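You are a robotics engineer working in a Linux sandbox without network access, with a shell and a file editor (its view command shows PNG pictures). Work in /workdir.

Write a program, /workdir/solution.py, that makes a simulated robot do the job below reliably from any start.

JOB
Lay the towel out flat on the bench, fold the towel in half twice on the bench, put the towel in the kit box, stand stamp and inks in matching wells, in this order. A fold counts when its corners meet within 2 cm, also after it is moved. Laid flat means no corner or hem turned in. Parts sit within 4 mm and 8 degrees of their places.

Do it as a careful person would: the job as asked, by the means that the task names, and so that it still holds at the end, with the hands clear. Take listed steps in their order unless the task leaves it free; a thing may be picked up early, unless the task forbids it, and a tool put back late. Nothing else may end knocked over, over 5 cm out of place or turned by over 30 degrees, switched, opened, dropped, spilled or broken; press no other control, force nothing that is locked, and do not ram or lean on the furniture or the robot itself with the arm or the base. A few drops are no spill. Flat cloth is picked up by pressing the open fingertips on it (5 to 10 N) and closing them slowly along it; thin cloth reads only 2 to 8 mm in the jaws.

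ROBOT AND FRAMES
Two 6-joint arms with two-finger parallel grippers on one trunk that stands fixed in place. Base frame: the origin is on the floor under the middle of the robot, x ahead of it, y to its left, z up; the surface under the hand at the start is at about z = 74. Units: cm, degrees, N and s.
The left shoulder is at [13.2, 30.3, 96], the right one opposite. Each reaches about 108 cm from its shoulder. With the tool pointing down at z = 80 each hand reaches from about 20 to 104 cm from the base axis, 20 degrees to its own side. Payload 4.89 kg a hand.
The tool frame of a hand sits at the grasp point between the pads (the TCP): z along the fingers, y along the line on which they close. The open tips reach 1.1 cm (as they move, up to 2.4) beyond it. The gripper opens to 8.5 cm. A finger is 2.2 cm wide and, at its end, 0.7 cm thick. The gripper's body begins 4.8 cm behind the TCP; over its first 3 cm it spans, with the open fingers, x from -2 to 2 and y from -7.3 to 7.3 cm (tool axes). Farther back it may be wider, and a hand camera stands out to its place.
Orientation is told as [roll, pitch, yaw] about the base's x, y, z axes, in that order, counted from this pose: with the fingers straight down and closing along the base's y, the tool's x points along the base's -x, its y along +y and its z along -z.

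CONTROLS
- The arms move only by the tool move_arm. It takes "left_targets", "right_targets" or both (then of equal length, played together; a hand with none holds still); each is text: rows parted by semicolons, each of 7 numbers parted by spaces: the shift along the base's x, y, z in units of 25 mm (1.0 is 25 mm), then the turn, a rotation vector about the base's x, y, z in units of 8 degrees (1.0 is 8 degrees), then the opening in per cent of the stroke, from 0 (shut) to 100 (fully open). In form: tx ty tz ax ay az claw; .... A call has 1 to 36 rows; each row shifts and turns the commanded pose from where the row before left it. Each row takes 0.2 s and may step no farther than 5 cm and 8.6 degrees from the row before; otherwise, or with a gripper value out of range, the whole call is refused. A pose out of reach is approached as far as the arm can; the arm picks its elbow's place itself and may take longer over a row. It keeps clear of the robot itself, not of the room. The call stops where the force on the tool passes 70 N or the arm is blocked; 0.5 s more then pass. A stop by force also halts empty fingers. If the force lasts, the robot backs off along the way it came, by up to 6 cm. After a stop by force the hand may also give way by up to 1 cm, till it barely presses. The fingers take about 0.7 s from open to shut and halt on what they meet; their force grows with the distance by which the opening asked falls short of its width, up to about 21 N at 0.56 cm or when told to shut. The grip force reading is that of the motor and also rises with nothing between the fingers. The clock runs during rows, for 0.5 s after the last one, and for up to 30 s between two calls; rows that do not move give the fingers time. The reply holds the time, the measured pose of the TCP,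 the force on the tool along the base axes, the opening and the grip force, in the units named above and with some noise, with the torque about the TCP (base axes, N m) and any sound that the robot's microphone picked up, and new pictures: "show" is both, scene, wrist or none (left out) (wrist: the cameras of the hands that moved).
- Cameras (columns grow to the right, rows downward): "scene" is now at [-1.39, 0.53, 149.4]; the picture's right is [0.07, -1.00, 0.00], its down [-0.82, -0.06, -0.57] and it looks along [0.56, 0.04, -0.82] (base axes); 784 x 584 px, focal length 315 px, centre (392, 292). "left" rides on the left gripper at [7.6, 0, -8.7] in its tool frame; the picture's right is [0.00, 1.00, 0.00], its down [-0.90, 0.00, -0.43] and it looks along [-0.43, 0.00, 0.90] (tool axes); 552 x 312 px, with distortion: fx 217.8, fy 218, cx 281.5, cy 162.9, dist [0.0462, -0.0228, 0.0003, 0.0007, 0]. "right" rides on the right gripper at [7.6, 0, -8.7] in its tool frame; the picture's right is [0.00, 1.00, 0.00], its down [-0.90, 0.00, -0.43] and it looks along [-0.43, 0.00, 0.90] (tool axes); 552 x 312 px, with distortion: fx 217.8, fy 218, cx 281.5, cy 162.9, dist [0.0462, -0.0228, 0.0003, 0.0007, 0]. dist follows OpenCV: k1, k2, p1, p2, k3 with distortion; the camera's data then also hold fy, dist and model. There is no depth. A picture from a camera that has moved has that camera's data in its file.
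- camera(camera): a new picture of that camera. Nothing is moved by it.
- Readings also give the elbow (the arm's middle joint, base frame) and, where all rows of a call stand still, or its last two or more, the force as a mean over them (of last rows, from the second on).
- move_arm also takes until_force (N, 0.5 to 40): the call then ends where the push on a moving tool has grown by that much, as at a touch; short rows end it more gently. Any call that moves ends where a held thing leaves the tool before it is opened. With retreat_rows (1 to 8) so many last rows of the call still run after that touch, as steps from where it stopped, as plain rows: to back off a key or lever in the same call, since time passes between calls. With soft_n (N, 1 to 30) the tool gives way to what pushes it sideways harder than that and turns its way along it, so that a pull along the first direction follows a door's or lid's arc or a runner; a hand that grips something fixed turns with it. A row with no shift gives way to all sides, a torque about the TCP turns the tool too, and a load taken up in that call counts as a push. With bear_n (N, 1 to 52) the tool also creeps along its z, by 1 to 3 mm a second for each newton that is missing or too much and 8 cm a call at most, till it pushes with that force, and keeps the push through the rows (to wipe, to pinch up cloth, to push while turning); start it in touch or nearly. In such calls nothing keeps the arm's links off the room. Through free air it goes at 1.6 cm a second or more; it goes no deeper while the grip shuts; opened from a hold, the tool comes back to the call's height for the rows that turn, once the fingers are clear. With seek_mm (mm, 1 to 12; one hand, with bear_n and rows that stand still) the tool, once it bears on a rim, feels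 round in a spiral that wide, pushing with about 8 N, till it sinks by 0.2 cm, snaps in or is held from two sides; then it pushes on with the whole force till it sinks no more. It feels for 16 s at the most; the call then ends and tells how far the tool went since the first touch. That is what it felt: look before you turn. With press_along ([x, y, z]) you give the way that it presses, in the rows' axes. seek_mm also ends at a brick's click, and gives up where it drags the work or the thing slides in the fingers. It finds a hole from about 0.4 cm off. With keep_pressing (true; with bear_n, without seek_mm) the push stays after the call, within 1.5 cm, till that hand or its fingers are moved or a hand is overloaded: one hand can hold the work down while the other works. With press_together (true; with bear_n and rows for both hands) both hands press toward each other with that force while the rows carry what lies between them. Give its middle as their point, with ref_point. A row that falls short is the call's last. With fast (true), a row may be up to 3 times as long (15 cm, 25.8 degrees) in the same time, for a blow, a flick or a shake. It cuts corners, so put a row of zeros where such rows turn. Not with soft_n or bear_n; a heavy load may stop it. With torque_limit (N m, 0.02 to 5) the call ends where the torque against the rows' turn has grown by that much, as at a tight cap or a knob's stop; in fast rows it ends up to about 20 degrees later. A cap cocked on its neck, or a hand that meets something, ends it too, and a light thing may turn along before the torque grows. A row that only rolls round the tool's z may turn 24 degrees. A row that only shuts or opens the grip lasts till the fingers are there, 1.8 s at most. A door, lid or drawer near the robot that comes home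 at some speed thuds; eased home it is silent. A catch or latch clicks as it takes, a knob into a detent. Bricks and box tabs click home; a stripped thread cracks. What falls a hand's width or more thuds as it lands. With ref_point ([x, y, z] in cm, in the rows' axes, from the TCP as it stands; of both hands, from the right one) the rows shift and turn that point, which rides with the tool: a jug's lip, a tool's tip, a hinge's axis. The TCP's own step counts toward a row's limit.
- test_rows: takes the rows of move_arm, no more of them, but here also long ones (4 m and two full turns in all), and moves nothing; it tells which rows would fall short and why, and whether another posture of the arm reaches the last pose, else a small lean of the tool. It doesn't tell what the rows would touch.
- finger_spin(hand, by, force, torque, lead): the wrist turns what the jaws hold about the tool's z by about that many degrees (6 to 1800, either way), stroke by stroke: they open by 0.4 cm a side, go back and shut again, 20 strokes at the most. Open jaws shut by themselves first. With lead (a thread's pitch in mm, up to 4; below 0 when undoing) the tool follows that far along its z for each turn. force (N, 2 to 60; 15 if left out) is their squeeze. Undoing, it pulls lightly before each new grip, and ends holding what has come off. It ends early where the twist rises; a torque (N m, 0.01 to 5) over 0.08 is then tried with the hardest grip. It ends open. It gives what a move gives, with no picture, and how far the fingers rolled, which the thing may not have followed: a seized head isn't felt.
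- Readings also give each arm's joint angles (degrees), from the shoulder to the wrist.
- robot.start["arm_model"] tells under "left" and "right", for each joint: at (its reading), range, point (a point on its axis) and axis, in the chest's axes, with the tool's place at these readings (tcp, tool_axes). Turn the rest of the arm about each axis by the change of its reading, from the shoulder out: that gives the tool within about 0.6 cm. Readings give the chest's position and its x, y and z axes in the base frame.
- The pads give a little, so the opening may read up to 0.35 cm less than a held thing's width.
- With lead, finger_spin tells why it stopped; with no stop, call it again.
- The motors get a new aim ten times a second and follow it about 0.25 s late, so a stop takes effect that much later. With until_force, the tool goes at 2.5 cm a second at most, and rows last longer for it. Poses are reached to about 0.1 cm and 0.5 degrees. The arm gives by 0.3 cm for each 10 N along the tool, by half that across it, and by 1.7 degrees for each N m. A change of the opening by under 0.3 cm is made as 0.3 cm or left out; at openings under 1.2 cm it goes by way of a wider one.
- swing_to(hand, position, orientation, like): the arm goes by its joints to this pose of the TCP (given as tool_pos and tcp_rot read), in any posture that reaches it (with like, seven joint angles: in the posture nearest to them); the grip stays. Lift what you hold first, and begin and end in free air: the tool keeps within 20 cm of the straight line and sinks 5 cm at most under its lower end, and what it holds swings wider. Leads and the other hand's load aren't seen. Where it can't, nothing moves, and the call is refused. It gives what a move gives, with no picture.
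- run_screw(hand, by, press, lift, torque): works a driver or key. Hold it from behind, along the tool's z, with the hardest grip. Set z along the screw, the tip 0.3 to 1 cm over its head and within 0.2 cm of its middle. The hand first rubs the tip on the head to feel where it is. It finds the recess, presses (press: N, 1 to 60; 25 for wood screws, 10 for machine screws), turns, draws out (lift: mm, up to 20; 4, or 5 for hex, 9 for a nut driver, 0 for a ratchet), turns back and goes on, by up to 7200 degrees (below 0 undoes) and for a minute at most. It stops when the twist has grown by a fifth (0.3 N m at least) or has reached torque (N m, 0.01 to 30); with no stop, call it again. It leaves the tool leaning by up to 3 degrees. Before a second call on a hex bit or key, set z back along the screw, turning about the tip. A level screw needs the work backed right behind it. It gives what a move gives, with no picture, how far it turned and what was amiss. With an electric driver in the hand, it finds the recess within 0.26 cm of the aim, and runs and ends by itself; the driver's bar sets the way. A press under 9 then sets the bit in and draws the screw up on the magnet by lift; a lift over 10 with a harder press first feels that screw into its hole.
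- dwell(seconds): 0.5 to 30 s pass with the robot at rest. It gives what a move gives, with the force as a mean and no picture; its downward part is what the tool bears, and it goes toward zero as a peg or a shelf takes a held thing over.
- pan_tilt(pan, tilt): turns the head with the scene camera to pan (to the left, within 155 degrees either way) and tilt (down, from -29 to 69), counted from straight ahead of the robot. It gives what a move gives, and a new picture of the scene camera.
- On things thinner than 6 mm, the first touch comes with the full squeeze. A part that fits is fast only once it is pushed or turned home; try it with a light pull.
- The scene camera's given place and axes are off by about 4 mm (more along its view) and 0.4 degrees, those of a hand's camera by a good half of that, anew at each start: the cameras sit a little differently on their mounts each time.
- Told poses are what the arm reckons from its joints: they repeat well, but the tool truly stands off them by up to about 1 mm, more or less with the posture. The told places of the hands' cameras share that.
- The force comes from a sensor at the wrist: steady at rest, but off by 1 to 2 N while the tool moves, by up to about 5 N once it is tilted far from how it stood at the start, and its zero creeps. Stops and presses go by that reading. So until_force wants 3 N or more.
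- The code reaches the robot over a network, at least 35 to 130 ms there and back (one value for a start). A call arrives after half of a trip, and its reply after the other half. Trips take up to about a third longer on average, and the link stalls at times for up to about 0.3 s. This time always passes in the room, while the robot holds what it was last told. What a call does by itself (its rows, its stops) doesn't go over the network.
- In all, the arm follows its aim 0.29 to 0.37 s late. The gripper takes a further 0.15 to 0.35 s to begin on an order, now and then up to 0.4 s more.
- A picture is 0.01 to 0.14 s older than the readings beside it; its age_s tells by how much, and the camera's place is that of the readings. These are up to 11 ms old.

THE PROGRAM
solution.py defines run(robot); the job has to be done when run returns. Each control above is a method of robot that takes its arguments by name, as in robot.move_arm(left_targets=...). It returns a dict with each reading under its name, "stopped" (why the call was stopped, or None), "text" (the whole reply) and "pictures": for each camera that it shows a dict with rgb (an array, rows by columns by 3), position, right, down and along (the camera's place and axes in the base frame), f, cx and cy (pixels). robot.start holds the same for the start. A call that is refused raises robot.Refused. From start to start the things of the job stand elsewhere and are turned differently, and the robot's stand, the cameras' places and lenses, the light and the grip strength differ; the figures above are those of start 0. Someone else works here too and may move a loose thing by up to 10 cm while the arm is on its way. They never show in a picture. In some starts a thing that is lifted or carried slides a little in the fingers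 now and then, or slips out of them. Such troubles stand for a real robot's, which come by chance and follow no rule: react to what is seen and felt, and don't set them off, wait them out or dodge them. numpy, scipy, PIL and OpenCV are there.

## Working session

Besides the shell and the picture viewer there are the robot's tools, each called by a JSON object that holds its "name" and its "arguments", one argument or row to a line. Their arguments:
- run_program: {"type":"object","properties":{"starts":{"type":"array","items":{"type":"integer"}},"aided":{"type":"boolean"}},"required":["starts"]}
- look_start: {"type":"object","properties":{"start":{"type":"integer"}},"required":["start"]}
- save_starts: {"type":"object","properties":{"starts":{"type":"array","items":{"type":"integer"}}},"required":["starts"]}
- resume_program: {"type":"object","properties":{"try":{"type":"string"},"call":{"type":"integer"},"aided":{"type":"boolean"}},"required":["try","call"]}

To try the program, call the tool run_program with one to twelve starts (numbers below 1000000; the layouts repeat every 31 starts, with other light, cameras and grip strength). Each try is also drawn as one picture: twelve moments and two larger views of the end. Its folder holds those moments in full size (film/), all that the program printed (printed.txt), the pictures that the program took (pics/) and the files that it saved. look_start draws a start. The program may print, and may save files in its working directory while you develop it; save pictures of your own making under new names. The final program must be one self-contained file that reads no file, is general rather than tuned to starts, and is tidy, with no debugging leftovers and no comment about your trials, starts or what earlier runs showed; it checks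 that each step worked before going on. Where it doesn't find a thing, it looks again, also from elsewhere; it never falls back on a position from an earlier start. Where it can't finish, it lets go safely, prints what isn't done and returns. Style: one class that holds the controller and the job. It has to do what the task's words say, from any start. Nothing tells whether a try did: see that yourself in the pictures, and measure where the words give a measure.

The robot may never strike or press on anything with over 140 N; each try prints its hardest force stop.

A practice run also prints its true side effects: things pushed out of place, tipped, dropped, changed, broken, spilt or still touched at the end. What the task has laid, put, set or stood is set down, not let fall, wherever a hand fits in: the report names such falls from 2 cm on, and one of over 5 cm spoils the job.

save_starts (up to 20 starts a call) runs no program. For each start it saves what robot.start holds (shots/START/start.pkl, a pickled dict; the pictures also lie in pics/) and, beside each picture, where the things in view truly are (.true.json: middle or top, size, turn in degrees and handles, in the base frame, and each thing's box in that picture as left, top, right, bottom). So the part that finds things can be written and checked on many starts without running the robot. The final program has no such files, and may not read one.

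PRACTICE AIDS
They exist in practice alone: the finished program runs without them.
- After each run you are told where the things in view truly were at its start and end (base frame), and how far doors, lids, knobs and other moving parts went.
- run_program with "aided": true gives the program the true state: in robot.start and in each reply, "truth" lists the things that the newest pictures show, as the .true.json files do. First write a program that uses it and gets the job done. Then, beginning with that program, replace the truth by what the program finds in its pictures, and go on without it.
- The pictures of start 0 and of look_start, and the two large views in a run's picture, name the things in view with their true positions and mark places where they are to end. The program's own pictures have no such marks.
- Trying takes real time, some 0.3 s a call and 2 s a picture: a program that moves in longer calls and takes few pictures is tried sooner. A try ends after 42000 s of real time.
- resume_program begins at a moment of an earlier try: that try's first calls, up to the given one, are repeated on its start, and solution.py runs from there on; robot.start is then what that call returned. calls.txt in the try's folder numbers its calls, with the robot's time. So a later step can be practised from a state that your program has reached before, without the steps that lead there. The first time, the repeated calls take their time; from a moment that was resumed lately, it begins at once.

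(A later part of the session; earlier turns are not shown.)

```bash
cd /workdir && cat > dev/pl.sh <<'EOF'
#!/bin/bash
sed -E "s/'centre': \[[^]]*\], //; s/'own_corners': //; s/'lies_open'/open/; s/the force on the tool changed.*/force/; s/, /,/g" $1/printed.txt | cut -c1-230
EOF
chmod +x dev/pl.sh; for s in 1 7 25; do echo == $s; dev/pl.sh runs/004_start$s | head -16; done; python3 dev/mont.py tmp/a.png 3 0.75 $(ls runs/004_start8/pics/*.png | tail -n +4)
```

```text
== 1
   TOWEL  {'top_z': 84.2,[[71.7,38.5,74.1],[82.8,27.7,74.1],[62.9,14.8,74.1],[74.1,34.4,78.4]],open: 0.15}
[2s t=3.5] above l:[72.26,36.58,77.5] [-0.1,0.0,-60.1] F[0.4,-0.4,0.7] w4.22 g0.1 r:[60.59,-49.83,100.53] [0.0,0.0,0.0] F[0.0,0.4,0.0] w8.51 g0.1 None
[8s t=5.0] touch l:[72.29,36.61,76.35] [0.0,0.0,-60.1] F[-0.2,0.0,2.6] w4.22 g0.1 r:[60.59,-49.83,100.53] [0.0,0.0,0.0] F[0.0,0.7,0.2] w8.51 g0.1 stopped in row 3 (left hand): force
[35s t=10.3] pinch l:[72.34,36.64,76.55] [0.5,-0.1,-60.1] F[1.0,-0.2,6.5] w0.23 g16.1 r:[60.57,-49.84,100.54] [0.0,0.0,0.0] F[-0.2,0.5,-0.1] w8.51 g0.0 None
[61s t=14.9] hang l:[62.27,2.72,129.87] [-0.3,0.2,-85.2] F[0.3,-0.1,-0.4] w0.23 g15.8 r:[60.6,-49.88,100.52] [0.0,0.0,0.0] F[0.1,0.2,0.2] w8.51 g0.1 None
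   TOWEL  {'top_z': 129.1,[[62.1,4.3,128.7],[59.3,-5.1,85.7],[72.7,4.0,77.1],[71.0,-2.9,100.0]],open: 0.08}
[69s t=16.2] trail l:[61.22,-0.3,129.18] [-0.1,-0.4,-85.1] F[0.2,0.1,-0.6] w0.23 g15.5 r:[60.6,-49.83,100.53] [0.0,0.0,0.0] F[0.4,0.4,0.2] w8.51 g0.0 None
   TOWEL  {'top_z': 128.4,[[61.1,1.2,128.0],[60.7,-10.4,85.4],[66.1,3.0,75.7],[70.2,-5.2,99.4]],open: 0.08}
[92s t=20.6] view l:[61.22,-0.29,129.18] [-0.1,-0.4,-85.1] F[-0.2,0.2,-0.2] w0.23 g15.5 r:[66.05,4.97,92.02] [0.2,-0.2,90.0] F[-0.2,0.2,0.0] w8.51 g0.0 None
[105s t=23.1] above l:[61.22,-0.29,129.17] [-0.1,-0.4,-85.1] F[0.3,-0.2,-0.3] w0.23 g15.8 r:[66.12,5.05,77.44] [-0.2,0.0,90.0] F[-0.2,0.8,0.2] w4.33 g0.0 None
[111s t=24.7] touch l:[61.22,-0.29,129.17] [-0.1,-0.4,-85.1] F[0.1,-0.1,-0.4] w0.23 g15.5 r:[66.16,5.05,76.23] [-0.1,0.0,90.0] F[0.3,0.2,1.2] w4.33 g0.0 stopped in row 3 (right hand): force
[159s t=32.8] pinch l:[61.2,-0.3,129.19] [-0.1,-0.4,-85.1] F[0.1,-0.1,-0.2] w0.23 g15.3 r:[66.12,5.09,76.39] [0.0,0.0,90.0] F[-1.5,-0.6,7.2] w0.0 g4.8 None
[169s t=34.1] up l:[61.77,5.36,126.91] [-0.1,-0.4,-85.1] F[0.3,-0.2,-0.1] w0.23 g16.0 r:[66.04,4.19,80.85] [0.0,0.0,90.0] F[0.1,0.5,0.2] w0.0 g4.9 stopped in row 2 (right hand): the held thing left the tool; the commanded pose is 
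   TOWEL  {'top_z': 126.2,[[61.6,6.9,125.7],[55.5,0.9,83.4],[59.8,9.7,74.1],[68.4,9.2,98.0]],open: 0.06}
[264s t=54.2] stretch l:[65.68,49.98,112.03] [-0.1,-0.4,-85.1] F[-0.1,-0.8,0.1] w0.23 g15.8 r:[65.54,-10.2,112.06] [0.0,0.0,90.0] F[0.3,0.3,0.1] w0.0 g5.0 None
   TOWEL  {'top_z': 111.3,[[65.5,51.5,110.8],[54.1,36.2,74.2],[63.2,22.0,74.1],[75.1,42.6,82.9]],open: 0.21}
== 7
   TOWEL  {'top_z': 82.2,[[58.7,46.6,74.1],[66.7,32.7,74.1],[50.8,26.0,74.1],[65.0,42.7,76.1]],open: 0.16}
[5s t=4.0] above l:[58.9,44.64,77.5] [0.0,-0.1,-60.2] F[0.0,0.2,0.1] w4.21 g0.2 r:[61.53,-48.16,99.77] [0.0,0.0,-0.1] F[0.0,0.0,0.3] w8.5 g0.1 None
[12s t=5.5] touch l:[58.99,44.64,76.38] [0.1,-0.1,-60.2] F[1.0,0.3,2.5] w4.25 g0.4 r:[61.54,-48.15,99.77] [0.0,0.0,-0.1] F[0.1,0.2,0.1] w8.5 g0.1 stopped in row 3 (left hand): force
[31s t=9.5] pinch l:[59.06,44.64,76.57] [0.2,-0.2,-60.2] F[1.2,0.1,5.4] w0.27 g32.9 r:[61.53,-48.15,99.78] [0.0,0.0,-0.1] F[-0.1,0.0,0.0] w8.5 g0.2 None
[63s t=14.8] hang l:[55.8,2.43,134.62] [-0.1,0.1,-88.9] F[-0.6,-0.2,-0.2] w0.27 g31.8 r:[61.54,-48.14,99.78] [0.0,0.0,0.0] F[0.2,-0.2,0.0] w8.5 g0.0 None
   TOWEL  {'top_z': 133.8,[[55.8,4.3,133.1],[53.8,-6.6,89.1],[59.4,7.8,85.6],[63.1,6.1,106.9]],open: 0.09}
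[93s t=19.9] trail l:[55.77,40.04,99.88] [-0.1,0.1,-88.9] F[0.2,-0.5,-0.1] w0.23 g31.3 r:[61.54,-48.15,99.78] [0.1,0.0,-0.1] F[-0.1,-0.2,-0.1] w8.5 g0.0 None
   TOWEL  {'top_z': 99.0,[[55.7,41.9,98.3],[57.4,7.0,78.4],[57.7,18.7,74.1],[54.7,32.1,74.1]],open: 0.18}
[115s t=24.5] view l:[55.78,40.03,99.89] [-0.1,0.1,-88.9] F[0.1,-1.2,-0.5] w0.23 g31.2 r:[57.71,20.6,92.02] [0.3,-0.1,90.1] F[0.1,-0.6,-0.2] w8.5 g0.0 None
[124s t=26.2] above l:[55.77,40.01,99.9] [-0.1,0.1,-88.9] F[0.0,-0.9,-0.2] w0.23 g31.8 r:[57.75,20.76,77.53] [-0.3,-0.1,90.1] F[-0.2,-0.2,0.5] w4.29 g0.1 None
[136s t=27.7] touch l:[55.78,40.01,99.89] [-0.1,0.1,-88.9] F[0.2,-0.5,-0.2] w0.23 g31.6 r:[57.77,20.73,76.65] [-0.2,-0.1,90.1] F[-0.1,0.0,2.1] w4.33 g0.1 stopped in row 3 (right hand): force
[181s t=31.7] pinch l:[55.77,40.01,99.9] [-0.1,0.1,-88.9] F[0.5,-0.5,0.1] w0.23 g31.6 r:[57.79,20.71,76.96] [-0.3,0.0,90.2] F[0.7,-0.9,6.8] w0.66 g25.1 None
[205s t=34.4] up l:[60.77,47.06,111.99] [-0.2,0.0,-89.0] F[0.3,-0.6,-0.2] w0.0 g14.2 r:[60.7,2.99,111.56] [-0.3,0.1,90.0] F[-0.2,0.2,-0.8] w0.35 g40.4 stopped in row 10 (left hand): the held thing left the tool; the commanded pose
   TOWEL  {'top_z': 110.9,[[66.0,11.9,81.1],[66.8,-0.8,103.6],[63.4,4.7,90.2],[63.0,3.9,89.2]],open: 0.09}
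[226s t=38.4] stretch l:[60.72,54.99,111.99] [-0.2,0.1,-89.0] F[0.3,-0.8,0.0] w0.0 g13.8 r:[60.78,-5.03,112.0] [-0.4,0.0,90.0] F[-0.2,0.6,-0.3] w0.35 g40.0 None
   TOWEL  {'top_z': 111.4,[[63.1,2.8,80.8],[66.9,-8.8,104.1],[63.5,-4.1,90.5],[63.4,-4.3,89.9]],open: 0.08}
== 25
   TOWEL  {'top_z': 80.7,[[73.8,28.4,74.1],[82.9,17.0,74.1],[65.1,9.1,74.1],[75.8,28.2,74.4]],open: 0.16}
[5s t=4.1] above l:[74.25,26.46,77.54] [-0.1,0.0,-59.9] F[-0.4,0.5,-0.1] w4.27 g0.1 r:[48.92,-42.65,106.07] [0.0,0.0,0.1] F[0.3,0.0,0.1] w8.5 g0.1 None
[15s t=5.5] touch l:[74.29,26.44,76.64] [0.1,0.0,-59.9] F[-0.7,0.8,1.7] w4.27 g0.4 r:[48.92,-42.65,106.08] [0.0,0.0,0.1] F[0.1,0.1,0.0] w8.5 g0.0 stopped in row 3 (left hand): force
[52s t=10.0] pinch l:[74.39,26.46,76.79] [0.6,-0.1,-60.2] F[0.1,-0.5,7.9] w0.24 g37.6 r:[48.9,-42.65,106.08] [0.0,0.0,0.1] F[0.0,-0.1,0.0] w8.5 g0.1 None
[82s t=14.5] hang l:[64.19,-1.96,125.33] [0.0,0.1,-81.4] F[-0.2,0.2,-1.2] w0.24 g38.4 r:[48.91,-42.64,106.07] [0.0,0.0,0.1] F[-0.2,0.1,-0.2] w8.5 g0.0 None
   TOWEL  {'top_z': 126.2,[[62.6,-1.3,120.2],[69.7,-2.0,82.4],[71.0,-0.4,87.8],[63.1,-3.1,119.9]],open: 0.07}
[88s t=15.4] trail l:[63.93,-2.37,125.43] [-0.1,-0.4,-81.5] F[-0.1,0.4,-1.1] w0.24 g37.5 r:[48.91,-42.65,106.07] [0.0,0.0,0.1] F[-0.2,0.0,0.0] w8.5 g0.1 None
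   TOWEL  {'top_z': 126.3,[[62.5,-1.8,120.2],[69.6,-4.7,82.4],[70.7,-2.4,87.7],[63.0,-3.5,120.0]],open: 0.08}
[104s t=18.7] view l:[63.85,-2.25,125.47] [-0.2,-0.2,-81.5] F[-3.7,2.8,-0.8] w0.24 g37.7 r:[67.94,-5.84,93.82] [0.2,0.1,78.4] F[-0.4,-0.4,0.2] w8.5 g0.1 None
[114s t=20.2] above l:[63.84,-2.29,125.47] [-0.2,-0.2,-81.5] F[-3.5,3.1,-0.2] w0.24 g38.6 r:[67.94,-5.86,93.82] [0.1,0.1,78.4] F[-0.3,-0.5,0.0] w6.44 g0.1 None
[174s t=28.7] touch l:[63.94,-2.34,125.45] [-0.1,-0.4,-81.5] F[-0.1,0.2,-0.5] w0.24 g37.9 r:[70.4,-0.89,76.22] [0.1,0.1,78.4] F[-0.3,-0.8,1.8] w4.23 g0.1 stopped in row 21 (right hand): force
[203s t=33.0] pinch l:[63.91,-2.35,125.46] [-0.1,-0.4,-81.5] F[0.5,0.2,-0.8] w0.24 g38.0 r:[70.41,-0.84,76.39] [-0.1,0.0,78.4] F[-1.6,-0.7,7.9] w0.0 g29.2 None
[220s t=35.8] up l:[65.78,32.02,111.91] [-0.1,-0.4,-81.5] F[0.3,-0.8,-0.3] w0.24 g37.2 r:[65.83,-12.06,111.74] [-0.2,-0.1,78.4] F[-0.2,0.0,-0.6] w0.0 g28.7 None
   TOWEL  {'top_z': 112.3,[[64.2,32.5,107.9],[67.7,13.4,74.7],[70.7,28.3,74.1],[66.0,31.1,106.2]],open: 0.15}
[243s t=39.8] stretch l:[65.82,40.03,111.98] [-0.1,-0.4,-81.5] F[-0.1,-0.5,-0.9] w0.24 g37.9 r:[65.76,-20.01,111.94] [-0.1,0.0,78.4] F[0.3,0.2,0.2] w0.0 g29.0 None
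   TOWEL  {'top_z': 112.3,[[64.1,40.5,108.0],[69.1,22.0,74.7],[66.5,35.9,74.1],[66.0,39.1,106.3]],open: 0.13}
```

View /workdir/tmp/a.png

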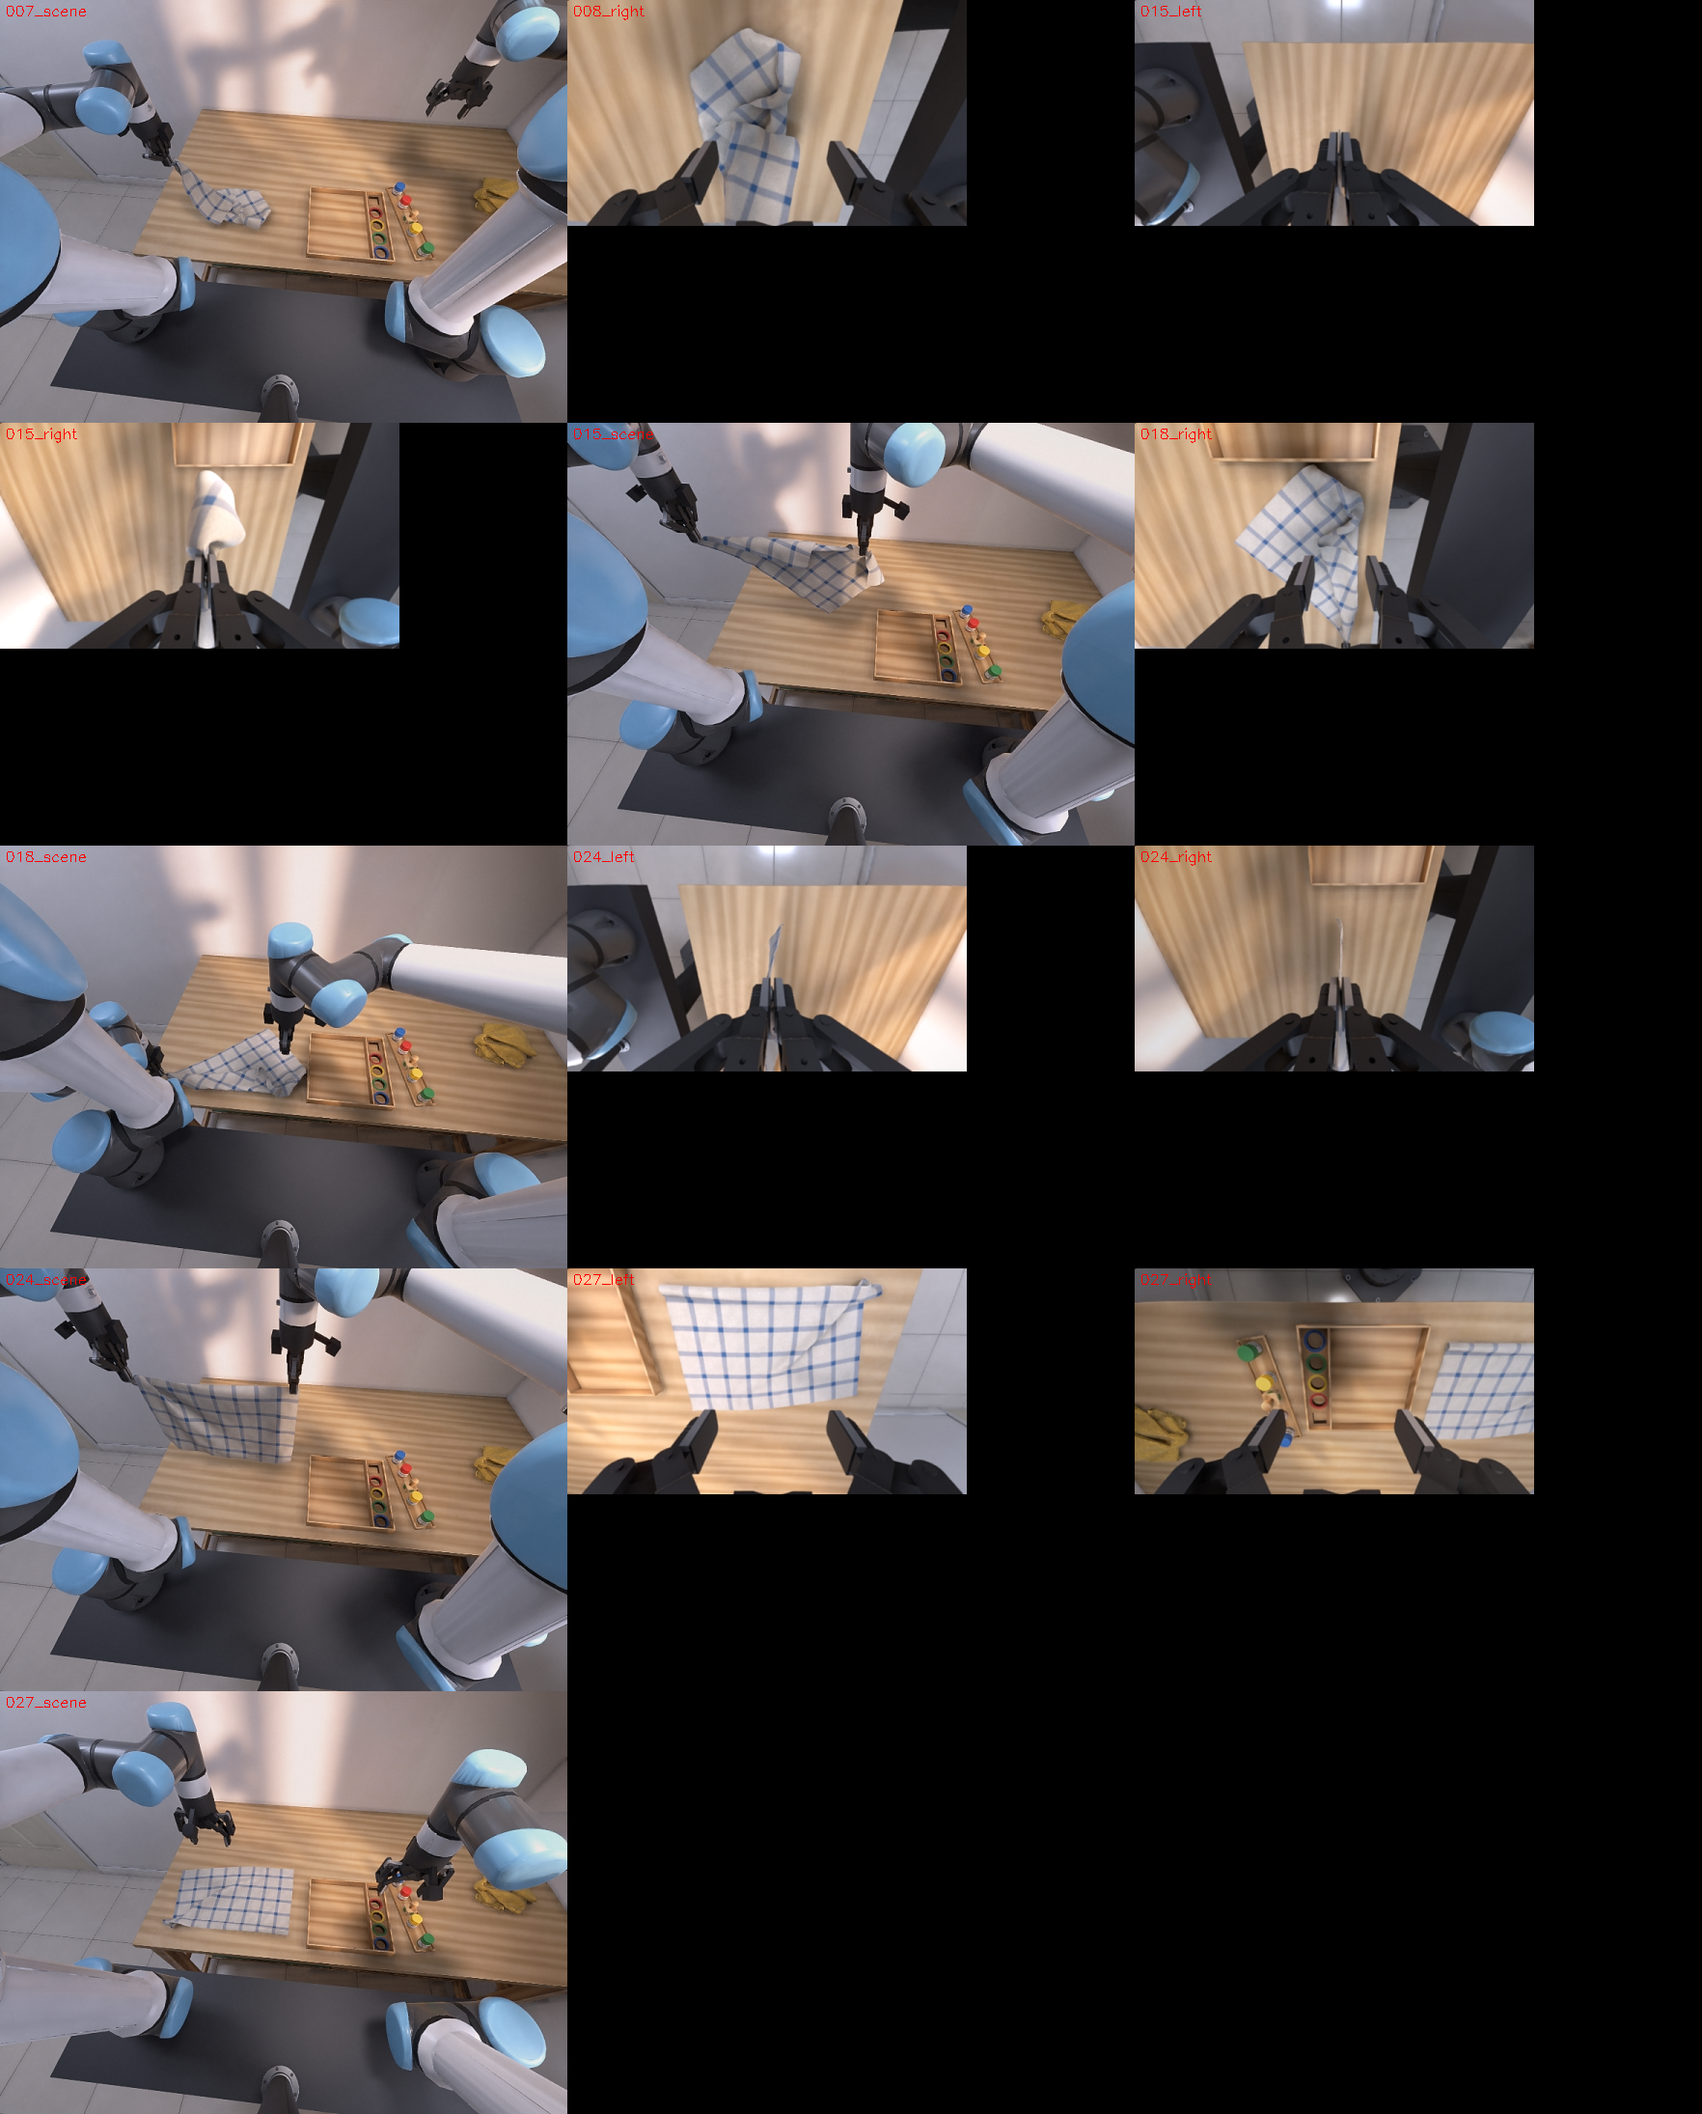

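```bash
cd /workdir && cat > dev/vis.py <<'EOF'
import json,cv2,numpy as np,glob,os,pickle
from mont import mont
def load(f):
    f=f[:-4] if f.endswith('.png') else f
    d=json.load(open(f+'.json'))
    for k in('position','right','down','along','dist'):
        if k in d: d[k]=np.array(d[k],float)
    d['rgb']=cv2.imread(f+'.png')[:,:,::-1].copy()
    return d
def project(pic,P):
    Q=np.asarray(P,float)-pic['position']
    z=Q@pic['along']; z=np.where(z>1e-3,z,np.nan)
    x=Q@pic['right']/z; y=Q@pic['down']/z
    if 'dist' in pic:
        k1,k2,p1,p2,k3=pic['dist']; r=x*x+y*y
        r=np.where(r<2.9,r,np.nan)
        g=1+k1*r+k2*r*r+k3*r**3
        x,y=x*g+2*p1*x*y+p2*(r+2*x*x),y*g+p1*(r+2*y*y)+2*p2*x*y
    return np.stack([pic['cx']+pic['f']*x,pic['cy']+pic.get('fy',pic['f'])*y],-1)
def top(pic,x0,x1,y0,y1,z=74.2,res=0.1):
    xs=np.arange(x1,x0,-res); ys=np.arange(y1,y0,-res)
    X,Y=np.meshgrid(xs,ys,indexing='ij')
    uv=np.nan_to_num(project(pic,np.stack([X,Y,np.full_like(X,z)],-1)),nan=-99).astype(np.float32)
    return cv2.remap(pic['rgb'],uv[...,0],uv[...,1],cv2.INTER_CUBIC)
EOF
cd dev && python3 -c "
from vis import *
p=load('../runs/004_start8/pics/027_left.png')
a=top(p,28,72,-5,58,res=0.07)[:,:,::-1].copy()
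for c in [[35.0, 47.8, 75.0], [35.6, 1.5, 74.3], [64.9, 1.8, 74.5], [59.2, 48.7, 74.5]]:
    cv2.circle(a,(int((58-c[1])/.07),int((72-c[0])/.07)),4,(0,0,255),1)
p=load('../runs/004_start8/pics/027_scene.png')
b=top(p,28,72,-5,58,res=0.07)[:,:,::-1].copy()
mont([a,b],'../tmp/a.png',2)
"
```

```text
(no output)
```

View /workdir/tmp/a.png

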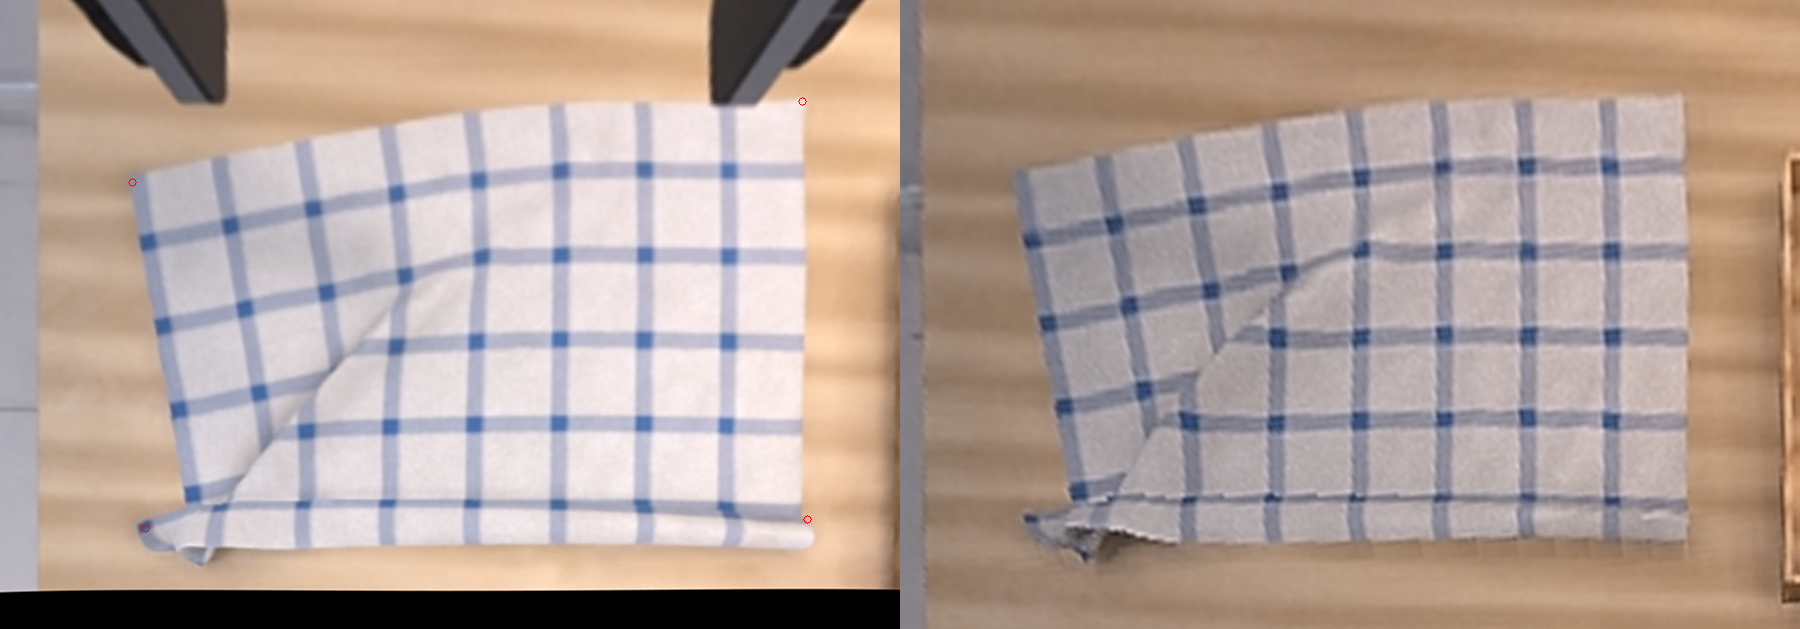

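```bash
cd /workdir && cat > dev/e3.py <<'EOF'
def run(robot):
    b=B(robot)
    b.go('left',[55,45,105],rpy())
    trials=[('A',1.0),('A',1.6),('A',2.4),('C',1.5),('C',2.3),('C',3.2),('D',0.6),('D',1.2)]
    for kind,d in trials:
        c=b.corners()[2][:2]
        if kind=='A':
            w=d+1.0; g=c+np.array([-(d-w/2),1.0]); yaw=90
        elif kind=='C':
            w=d+1.0; g=c+np.array([-1,1])/2**.5*(d-w/2); yaw=45
        else:
            w=4.0; g=c+np.array([-1,1])/2**.5*d; yaw=-45
        op=w/8.5*100
        print('=====',kind,d,c)
        b.path({'right':[([*g,82],rpy(0,0,yaw),op),([*g,77.2],)]},tag='above')
        b.go('right',[*g,74.5],until_force=4,step=1,tag='touch',show='wrist')
        n=4
        rows='; '.join(f'{0.004*(-1)**k} 0 0 0 0 0 {op*(1-(k+1)/n):.1f}' for k in range(n))+'; 0 0 0 0 0 0 0'*2
        b.upd(robot.move_arm(right_targets=rows,bear_n=7,show='wrist')); b.claw['right']=0; b.log('pinch')
        print('   corner rel',np.round(b.corners()[2]-b.pos('right'),1))
        b.go('right',[g[0]-2,g[1]+1,83],tag='lift',show='wrist')
        print('   corner rel',np.round(b.corners()[2]-b.pos('right'),1))
        b.path({'right':[([*g,77],),(None,None,40),([*g,82],)]},tag='release',show='wrist',step=2)
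        print('   corner after',b.corners()[2])
EOF
cat dev/base.py dev/e3.py > solution.py
```

```text
(no output)
```

{"name": "resume_program", "arguments": {
  "try": "004_start8",
  "call": 20,
  "aided": true
}}

```text
start 8: the program ran to its end; ended at 173 s after 41 calls; force stops 0; side effects: none; picture: runs/005_start8/film.png
truly, at the start (base frame, cm): towel middle [55.6, 36.4, 76.4], its own corners [[50.2, 48.7, 74.1], [60.9, 37.1, 74.1], [44.8, 27.1, 74.1], [58.8, 45.9, 74.1]], 18% lying open; bench top [67.3, -24.5, 74.0], turned -90.0 degrees; kit box top [43.8, -16.2, 74.5], turned -90.0 degrees; dot stamp middle [48.0, -42.9, 77.6], turned -170.0 degrees; red ink pot middle [54.5, -41.7, 76.9], turned -80.0 degrees; yellow ink pot middle [42.3, -42.9, 76.9], turned -169.0 degrees; green ink pot middle [35.0, -45.2, 76.9], turned -80.0 degrees; blue ink pot middle [61.0, -40.5, 76.9], turned -80.0 degrees; ink tray middle [48.0, -42.9, 74.5], turned -80.0 degrees; kit box middle [43.8, -19.5, 75.8], turned -90.0 degrees
truly, at the end (base frame, cm): towel middle [51.0, 21.0, 74.4], its own corners [[38.3, 43.4, 75.8], [43.3, -2.8, 74.3], [70.0, 1.4, 76.7], [62.4, 44.6, 74.5]], 78% lying open; bench top [67.3, -24.5, 74.0], turned -90.0 degrees; kit box top [43.8, -16.2, 74.5], turned -90.0 degrees; blue ink pot middle [61.0, -40.5, 76.9], turned -80.0 degrees; kit box middle [43.8, -19.5, 75.8], turned -90.0 degrees
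g22.4 None
   corner rel [ 0.1  0.1 -1. ]
[153s t=145.9] release l:[55.05, 45.05, 104.98] [0.0, -0.3, -0.4] F[-0.2, -1.1, -0.3] w8.47 g0.1 r:[67.64, 1.94, 82.08] [0.1, -0.2, 45.1] F[0.1, 0.5, -0.2] w3.4 g0.0 None
   corner after [69.7  0.1 74.8]
===== D 0.6 [69.7  0.1]
[156s t=149.4] above l:[55.03, 45.05, 104.99] [0.0, -0.3, -0.4] F[-0.6, -0.9, -0.1] w8.47 g0.1 r:[69.32, 0.46, 77.11] [0.0, -0.1, -45.1] F[0.0, 0.0, 0.7] w4.01 g0.0 None
[158s t=150.8] touch l:[55.04, 45.05, 104.99] [0.0, -0.3, -0.4] F[-0.5, -0.5, -0.4] w8.47 g0.1 r:[69.36, 0.5, 76.42] [-0.1, -0.1, -45.0] F[-0.1, 0.0, 1.6] w4.01 g0.2 stopped in row 2 (right hand): the force on the tool changed by as much as was asked; the commanded pose now lies on the row's line, as far along as the tool got
[168s t=154.5] pinch l:[55.03, 45.05, 105.0] [0.0, -0.3, -0.4] F[-0.6, -0.5, -0.3] w8.47 g0.2 r:[69.36, 0.52, 76.57] [-0.1, -0.1, -45.0] F[-0.9, -0.7, 6.7] w0.2 g36.5 None
   corner rel [-0.4  0.4 -1.1]
[172s t=155.7] lift l:[55.06, 45.05, 104.98] [0.0, -0.3, -0.4] F[-0.5, -0.4, -0.4] w8.47 g0.1 r:[67.22, 1.44, 82.56] [-0.2, -0.2, -45.0] F[0.1, 0.1, -0.5] w0.2 g37.2 None
   corner rel [-0.4  0.4 -1.1]
[177s t=158.4] release l:[55.04, 45.05, 104.98] [0.0, -0.3, -0.4] F[-0.6, -0.7, -0.3] w8.47 g0.1 r:[69.33, 0.54, 82.12] [-0.3, -0.1, -45.0] F[0.0, 0.1, 0.0] w3.4 g0.0 None
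   corner after [69.5  0.6 75.7]
===== D 1.2 [69.5  0.6]
[178s t=159.7] above l:[55.04, 45.05, 104.99] [0.0, -0.3, -0.4] F[-0.3, -0.6, 0.0] w8.47 g0.1 r:[68.64, 1.5, 77.15] [0.3, 0.0, -45.0] F[-0.2, 0.4, 0.4] w4.01 g0.1 None
[181s t=161.1] touch l:[55.04, 45.05, 104.98] [0.0, -0.3, -0.4] F[-0.4, -0.6, 0.0] w8.47 g0.1 r:[68.68, 1.51, 76.45] [0.3, 0.0, -45.0] F[-0.3, 0.2, 1.6] w4.01 g0.2 stopped in row 2 (right hand): the force on the tool changed by as much as was asked; the commanded pose now lies on the row's line, as far along as the tool got
[204s t=168.6] pinch l:[55.03, 45.05, 105.0] [0.0, -0.3, -0.4] F[-0.8, -0.7, 0.1] w8.47 g0.0 r:[68.68, 1.47, 76.58] [0.3, 0.1, -45.0] F[-1.4, -0.8, 6.6] w0.31 g8.6 None
   corner rel [ 0.3 -0.3 -0.1]
[209s t=169.7] lift l:[55.05, 45.05, 104.98] [0.0, -0.3, -0.4] F[-0.8, -0.6, -0.4] w8.47 g0.0 r:[66.6, 2.41, 82.69] [0.4, 0.0, -45.0] F[0.3, 0.5, -0.3] w0.31 g8.7 None
   corner rel [ 0.3 -0.3 -0.1]
[216s t=172.6] release l:[55.05, 45.05, 104.98] [0.0, -0.3, -0.4] F[-0.5, -0.5, -0.4] w8.47 g0.0 r:[68.66, 1.42, 81.91] [0.3, 0.0, -45.0] F[0.0, 0.2, -0.3] w3.43 g0.0 None
   corner after [70.   1.4 76.7]
```

```bash
cd /workdir; R=$(ls -d runs/* | tail -1); dev/pl.sh $R | sed -E 's/l:\[.* r:/r:/' | grep -v above;  python3 - <<EOF
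import sys; sys.path.insert(0,'dev')
from vis import *
fs=sorted(glob.glob('$R/pics/*right.png'))[-32:]
mont([cv2.imread(f)[120:290,180:390] for f in fs],'tmp/a.png',8,1.0)
EOF
```

```text
[1s t=73.0]  r:[33.8,-24.96,104.96] [0.3,0.0,0.2] F[-0.1,0.4,0.0] w8.53 g0.0 None
===== A 1.0 [64.9  1.8]
[7s t=77.8] touch r:[64.9,2.77,76.59] [-0.2,0.2,89.7] F[0.2,0.2,1.7] w1.97 g0.0 stopped in row 2 (right hand): force
[16s t=81.5] pinch r:[64.87,2.82,76.55] [-0.1,-0.1,89.7] F[-0.9,-0.9,6.4] w0.0 g29.9 None
   corner rel [ 0.4 -1.  -2.5]
[20s t=82.6] lift r:[62.92,3.71,82.64] [-0.1,0.0,89.7] F[0.6,-0.2,-0.4] w0.0 g30.1 None
   corner rel [ 2.5 -1.8 -8. ]
[23s t=85.6] release r:[64.88,2.78,82.05] [-0.4,-0.1,89.7] F[0.0,-0.1,-0.3] w3.4 g0.1 None
   corner after [65.4  1.9 74.6]
===== A 1.6 [65.4  1.9]
[27s t=88.3] touch r:[65.13,2.9,76.59] [0.3,0.0,90.2] F[-0.6,0.5,2.0] w2.58 g0.3 stopped in row 2 (right hand): force
[36s t=91.6] pinch r:[65.18,2.95,76.59] [0.1,0.4,90.3] F[0.9,-0.4,6.5] w0.0 g26.0 None
   corner rel [ 0.5 -0.8 -2.6]
[39s t=92.7] lift r:[63.05,3.9,82.67] [0.2,0.5,90.3] F[0.3,-0.1,-0.5] w0.0 g26.2 None
   corner rel [ 2.8 -1.7 -7.8]
[43s t=95.6] release r:[65.08,2.85,81.99] [0.1,0.4,90.3] F[0.0,0.3,-0.4] w3.4 g0.0 None
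   corner after [65.8  2.2 74.9]
===== A 2.4 [65.8  2.2]
[46s t=98.4] touch r:[65.13,3.23,76.47] [0.4,-0.1,89.8] F[0.0,-0.1,2.1] w3.4 g0.3 stopped in row 2 (right hand): force
[68s t=105.7] pinch r:[65.16,3.26,76.59] [-0.2,-0.3,89.8] F[1.4,-0.3,6.4] w0.2 g10.3 None
   corner rel [-0.1 -1.1 -1.1]
[72s t=106.8] lift r:[63.09,4.11,82.69] [-0.1,-0.2,89.8] F[0.5,0.3,-0.3] w0.2 g9.9 None
   corner rel [ 0.  -1.1 -1.1]
[79s t=109.8] release r:[65.02,3.23,81.96] [0.1,-0.2,89.8] F[-0.1,0.2,-0.2] w3.4 g0.1 None
   corner after [66.6  2.3 74.8]
===== C 1.5 [66.6  2.3]
[84s t=114.0] touch r:[66.45,2.46,76.57] [0.4,0.1,44.9] F[0.1,0.0,1.6] w2.41 g0.1 stopped in row 2 (right hand): force
[92s t=116.8] pinch r:[66.47,2.5,76.58] [-0.1,-0.1,44.9] F[-1.4,-0.1,6.8] w0.0 g27.7 None
   corner rel [ 0.   0.  -2.5]
[95s t=117.9] lift r:[64.37,3.43,82.66] [0.0,0.1,44.9] F[0.4,0.1,-0.3] w0.0 g27.4 None
   corner rel [ 2.8 -1.6 -7.6]
[99s t=120.8] release r:[66.45,2.48,82.06] [0.1,0.2,45.0] F[-0.1,0.4,-0.4] w3.4 g0.0 None
   corner after [67.3  1.8 75.1]
===== C 2.3 [67.3  1.8]
[103s t=123.5] touch r:[66.85,2.27,76.51] [-0.1,-0.2,45.0] F[-0.1,-0.1,1.6] w3.4 g0.0 stopped in row 2 (right hand): force
[121s t=131.4] pinch r:[66.89,2.31,76.56] [-0.3,-0.2,45.0] F[0.1,-0.1,6.0] w0.0 g15.8 None
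   corner rel [ 0.2 -0.1 -2.5]
[124s t=132.5] lift r:[64.81,3.18,82.59] [-0.3,-0.1,45.0] F[0.5,0.0,-0.3] w0.0 g15.6 None
   corner rel [ 3.5 -2.  -7.5]
[128s t=135.5] release r:[66.83,2.28,82.08] [-0.2,0.1,45.0] F[0.1,0.3,-0.4] w3.4 g0.1 None
   corner after [68.4  1.1 75. ]
===== C 3.2 [68.4  1.1]
[131s t=138.3] touch r:[67.65,1.93,76.39] [0.3,-0.2,45.0] F[0.2,-0.5,2.2] w4.22 g0.0 stopped in row 2 (right hand): force
[142s t=141.8] pinch r:[67.67,1.94,76.56] [0.0,-0.3,45.1] F[0.9,-0.7,7.6] w0.2 g21.8 None
   corner rel [ 0.1  0.1 -1. ]
[146s t=143.0] lift r:[65.54,2.78,82.64] [0.1,-0.1,45.1] F[0.0,0.0,-0.2] w0.2 g22.4 None
   corner rel [ 0.1  0.1 -1. ]
[153s t=145.9] release r:[67.64,1.94,82.08] [0.1,-0.2,45.1] F[0.1,0.5,-0.2] w3.4 g0.0 None
   corner after [69.7  0.1 74.8]
===== D 0.6 [69.7  0.1]
[158s t=150.8] touch r:[69.36,0.5,76.42] [-0.1,-0.1,-45.0] F[-0.1,0.0,1.6] w4.01 g0.2 stopped in row 2 (right hand): force
[168s t=154.5] pinch r:[69.36,0.52,76.57] [-0.1,-0.1,-45.0] F[-0.9,-0.7,6.7] w0.2 g36.5 None
   corner rel [-0.4  0.4 -1.1]
[172s t=155.7] lift r:[67.22,1.44,82.56] [-0.2,-0.2,-45.0] F[0.1,0.1,-0.5] w0.2 g37.2 None
   corner rel [-0.4  0.4 -1.1]
[177s t=158.4] release r:[69.33,0.54,82.12] [-0.3,-0.1,-45.0] F[0.0,0.1,0.0] w3.4 g0.0 None
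   corner after [69.5  0.6 75.7]
===== D 1.2 [69.5  0.6]
[181s t=161.1] touch r:[68.68,1.51,76.45] [0.3,0.0,-45.0] F[-0.3,0.2,1.6] w4.01 g0.2 stopped in row 2 (right hand): force
[204s t=168.6] pinch r:[68.68,1.47,76.58] [0.3,0.1,-45.0] F[-1.4,-0.8,6.6] w0.31 g8.6 None
   corner rel [ 0.3 -0.3 -0.1]
[209s t=169.7] lift r:[66.6,2.41,82.69] [0.4,0.0,-45.0] F[0.3,0.5,-0.3] w0.31 g8.7 None
   corner rel [ 0.3 -0.3 -0.1]
[216s t=172.6] release r:[68.66,1.42,81.91] [0.3,0.0,-45.0] F[0.0,0.2,-0.3] w3.43 g0.0 None
   corner after [70.   1.4 76.7]
```

View /workdir/tmp/a.png

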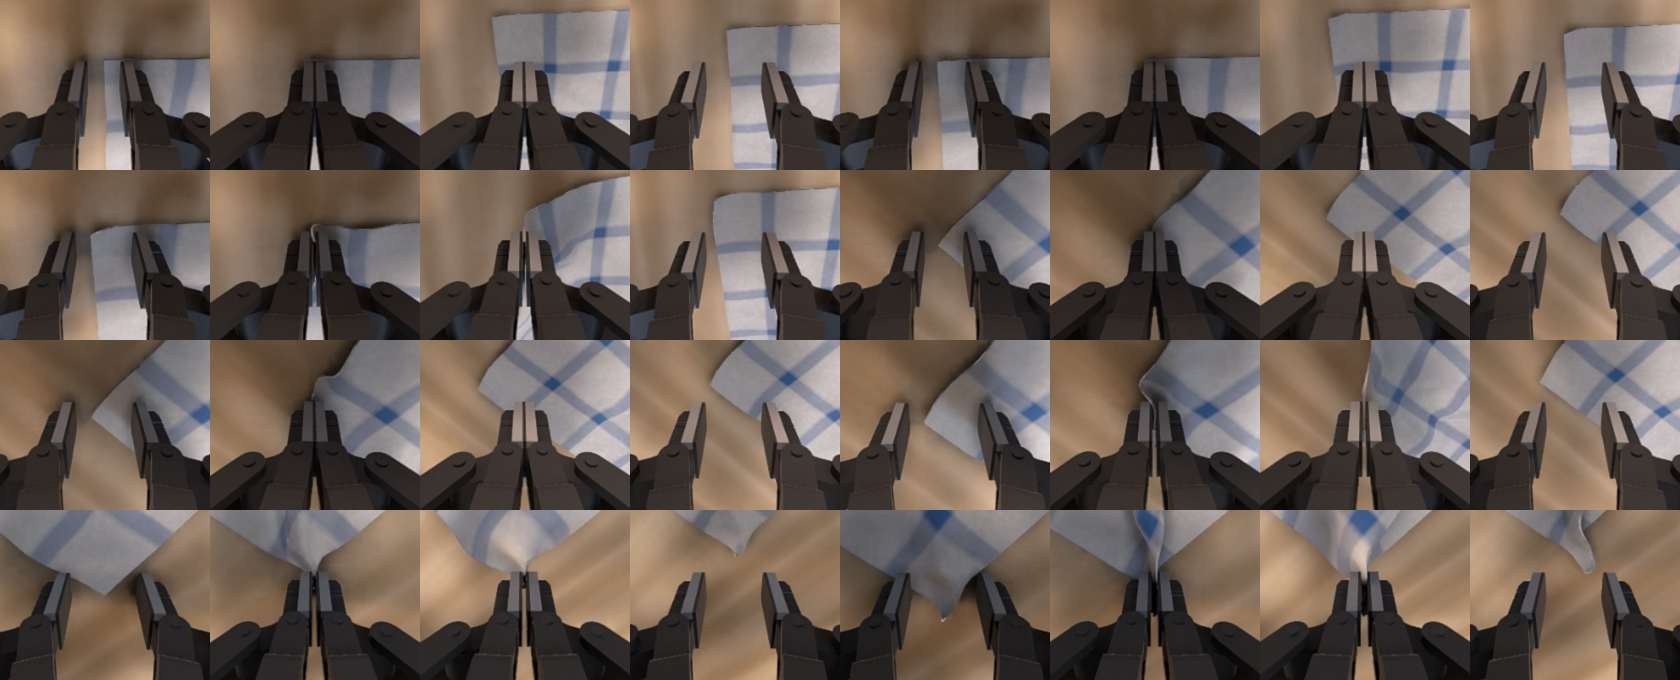

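```bash
cd /workdir && cat >> dev/base.py <<'EOF'
import builtins
def print(*a,**k):
    k.pop('flush',None)
    with open('log.txt','a') as f: builtins.print(*a,file=f,**k)
def unit(v): return v/np.linalg.norm(v)
EOF
sed -i 's#\$1/printed.txt#$(ls $1/log.txt 2>/dev/null || echo $1/printed.txt)#' dev/pl.sh
cat > dev/e4.py <<'EOF'
def run(robot):
    b=B(robot)
    def look(c):
        b.path({'left':[([*b.pos('left')[:2],88],),([c[0]-5,c[1],112],rpy(),100)],'right':[([*b.pos('right')[:2],max(88,b.pos('right')[2])],),([50,-15,100],)]},tag='look',show='both'); b.tw()
    def two(C):
        u=unit(C[3]-C[2]); n=np.array([u[1],-u[0]]); a=np.degrees(np.arctan2(n[1],n[0]))
        b.pinch({'left':(C[3]-1.1*u-0.8*n,rpy(0,0,a-90)),'right':(C[2]+1.1*u-0.8*n,rpy(0,0,a+90))},op=42,n=4)
        print('rel',np.round(b.corners()[3]-b.pos('left'),1),np.round(b.corners()[2]-b.pos('right'),1))
    two(b.corners()[:,:2])
    ym=24
    b.path({'left':[([50,ym+21.5,95],),([28,ym+21.5,114],)],'right':[([50,ym-21.5,95],),([28,ym-21.5,114],)]},step=3,tag='up'); b.tw()
    b.path({'left':[([28,ym+25,114],rpy(0,0,-90))],'right':[([28,ym-25,114],rpy(0,0,90))]},until_force=3,step=.4,tag='stretch',show='scene'); b.tw()
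    L=b.pos('left'); R=b.pos('right'); L[1]-=.3; R[1]+=.3
    P=[(30,111),(38,106),(67,78),(70,76.9)]
    b.path({'left':[([x,L[1],z],) for x,z in P],'right':[([x,R[1],z],) for x,z in P]},step=2.5,tag='lay'); b.tw()
    b.path({'left':[(None,None,35)],'right':[(None,None,35)]},tag='open')
    look([52,24])
    C=b.corners()[:,:2]; two(C)
    u=unit(C[0]-C[1]); n=np.array([u[1],-u[0]])
    def arc(p,q,H,N=14):
        return [([*(p+(q-p)*(1-np.cos(t))/2),77+H*np.sin(t)],) for t in np.linspace(0,np.pi,N+1)[1:]]
    b.path({'left':arc(b.pos('left')[:2],C[0]-1.1*u+1.4*n,12),'right':arc(b.pos('right')[:2],C[1]+1.1*u+1.4*n,12)},step=2.5,tag='fold1',show='wrist'); b.tw()
    b.path({'left':[(None,None,35)],'right':[(None,None,35)]},tag='open')
    look([44,24])
    C=b.corners()[:,:2]; u=unit(C[0]-C[1]); n=np.array([u[1],-u[0]]); a=np.degrees(np.arctan2(n[1],n[0]))
    b.pinch({'left':((C[0]+C[3])/2+7*n-1.1*u,rpy(0,0,a))},op=50,n=4); b.tw()
    A=arc(b.pos('left')[:2],(C[1]+C[2])/2+7*n+1.8*u,13)
    b.path({'left':A[:7]},step=2.5,tag='fold2a',show='both'); b.tw(); b.cam('right')
    A[-1][0][2]=77.4
    b.path({'left':A[7:]},step=2.5,tag='fold2b',show='both'); b.tw()
    b.path({'left':[(None,None,40)]},tag='open')
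    look([44,14])
EOF
cat dev/base.py dev/e4.py > solution.py
```

```text
(no output)
```

{"name": "resume_program", "arguments": {
  "try": "004_start8",
  "call": 20,
  "aided": true
}}

```text
start 8: the program ran to its end; ended at 148 s after 24 calls; force stops 0; side effects: none; picture: runs/006_start8/film.png
truly, at the start (base frame, cm): towel middle [55.6, 36.4, 76.4], its own corners [[50.2, 48.7, 74.1], [60.9, 37.1, 74.1], [44.8, 27.1, 74.1], [58.8, 45.9, 74.1]], 18% lying open; bench top [67.3, -24.5, 74.0], turned -90.0 degrees; kit box top [43.8, -16.2, 74.5], turned -90.0 degrees; dot stamp middle [48.0, -42.9, 77.6], turned -170.0 degrees; red ink pot middle [54.5, -41.7, 76.9], turned -80.0 degrees; yellow ink pot middle [42.3, -42.9, 76.9], turned -169.0 degrees; green ink pot middle [35.0, -45.2, 76.9], turned -80.0 degrees; blue ink pot middle [61.0, -40.5, 76.9], turned -80.0 degrees; ink tray middle [48.0, -42.9, 74.5], turned -80.0 degrees; kit box middle [43.8, -19.5, 75.8], turned -90.0 degrees
truly, at the end (base frame, cm): towel middle [41.4, 12.2, 74.8], its own corners [[41.8, 8.7, 76.9], [39.0, 1.7, 74.3], [39.5, 2.3, 75.1], [41.9, -0.2, 76.0]], 20% lying open; bench top [67.3, -24.5, 74.0], turned -90.0 degrees; kit box top [43.8, -16.2, 74.5], turned -90.0 degrees; dot stamp middle [48.0, -42.9, 77.6], turned -170.0 degrees; red ink pot middle [54.5, -41.7, 76.9], turned -80.0 degrees; yellow ink pot middle [42.3, -42.9, 76.9], turned -169.0 degrees; green ink pot middle [35.0, -45.2, 76.9], turned -80.0 degrees; blue ink pot middle [61.0, -40.5, 76.9], turned -80.0 degrees; kit box middle [43.8, -19.5, 75.8], turned -90.0 degrees; ink tray middle [48.0, -42.9, 74.5], turned -80.0 degrees
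```

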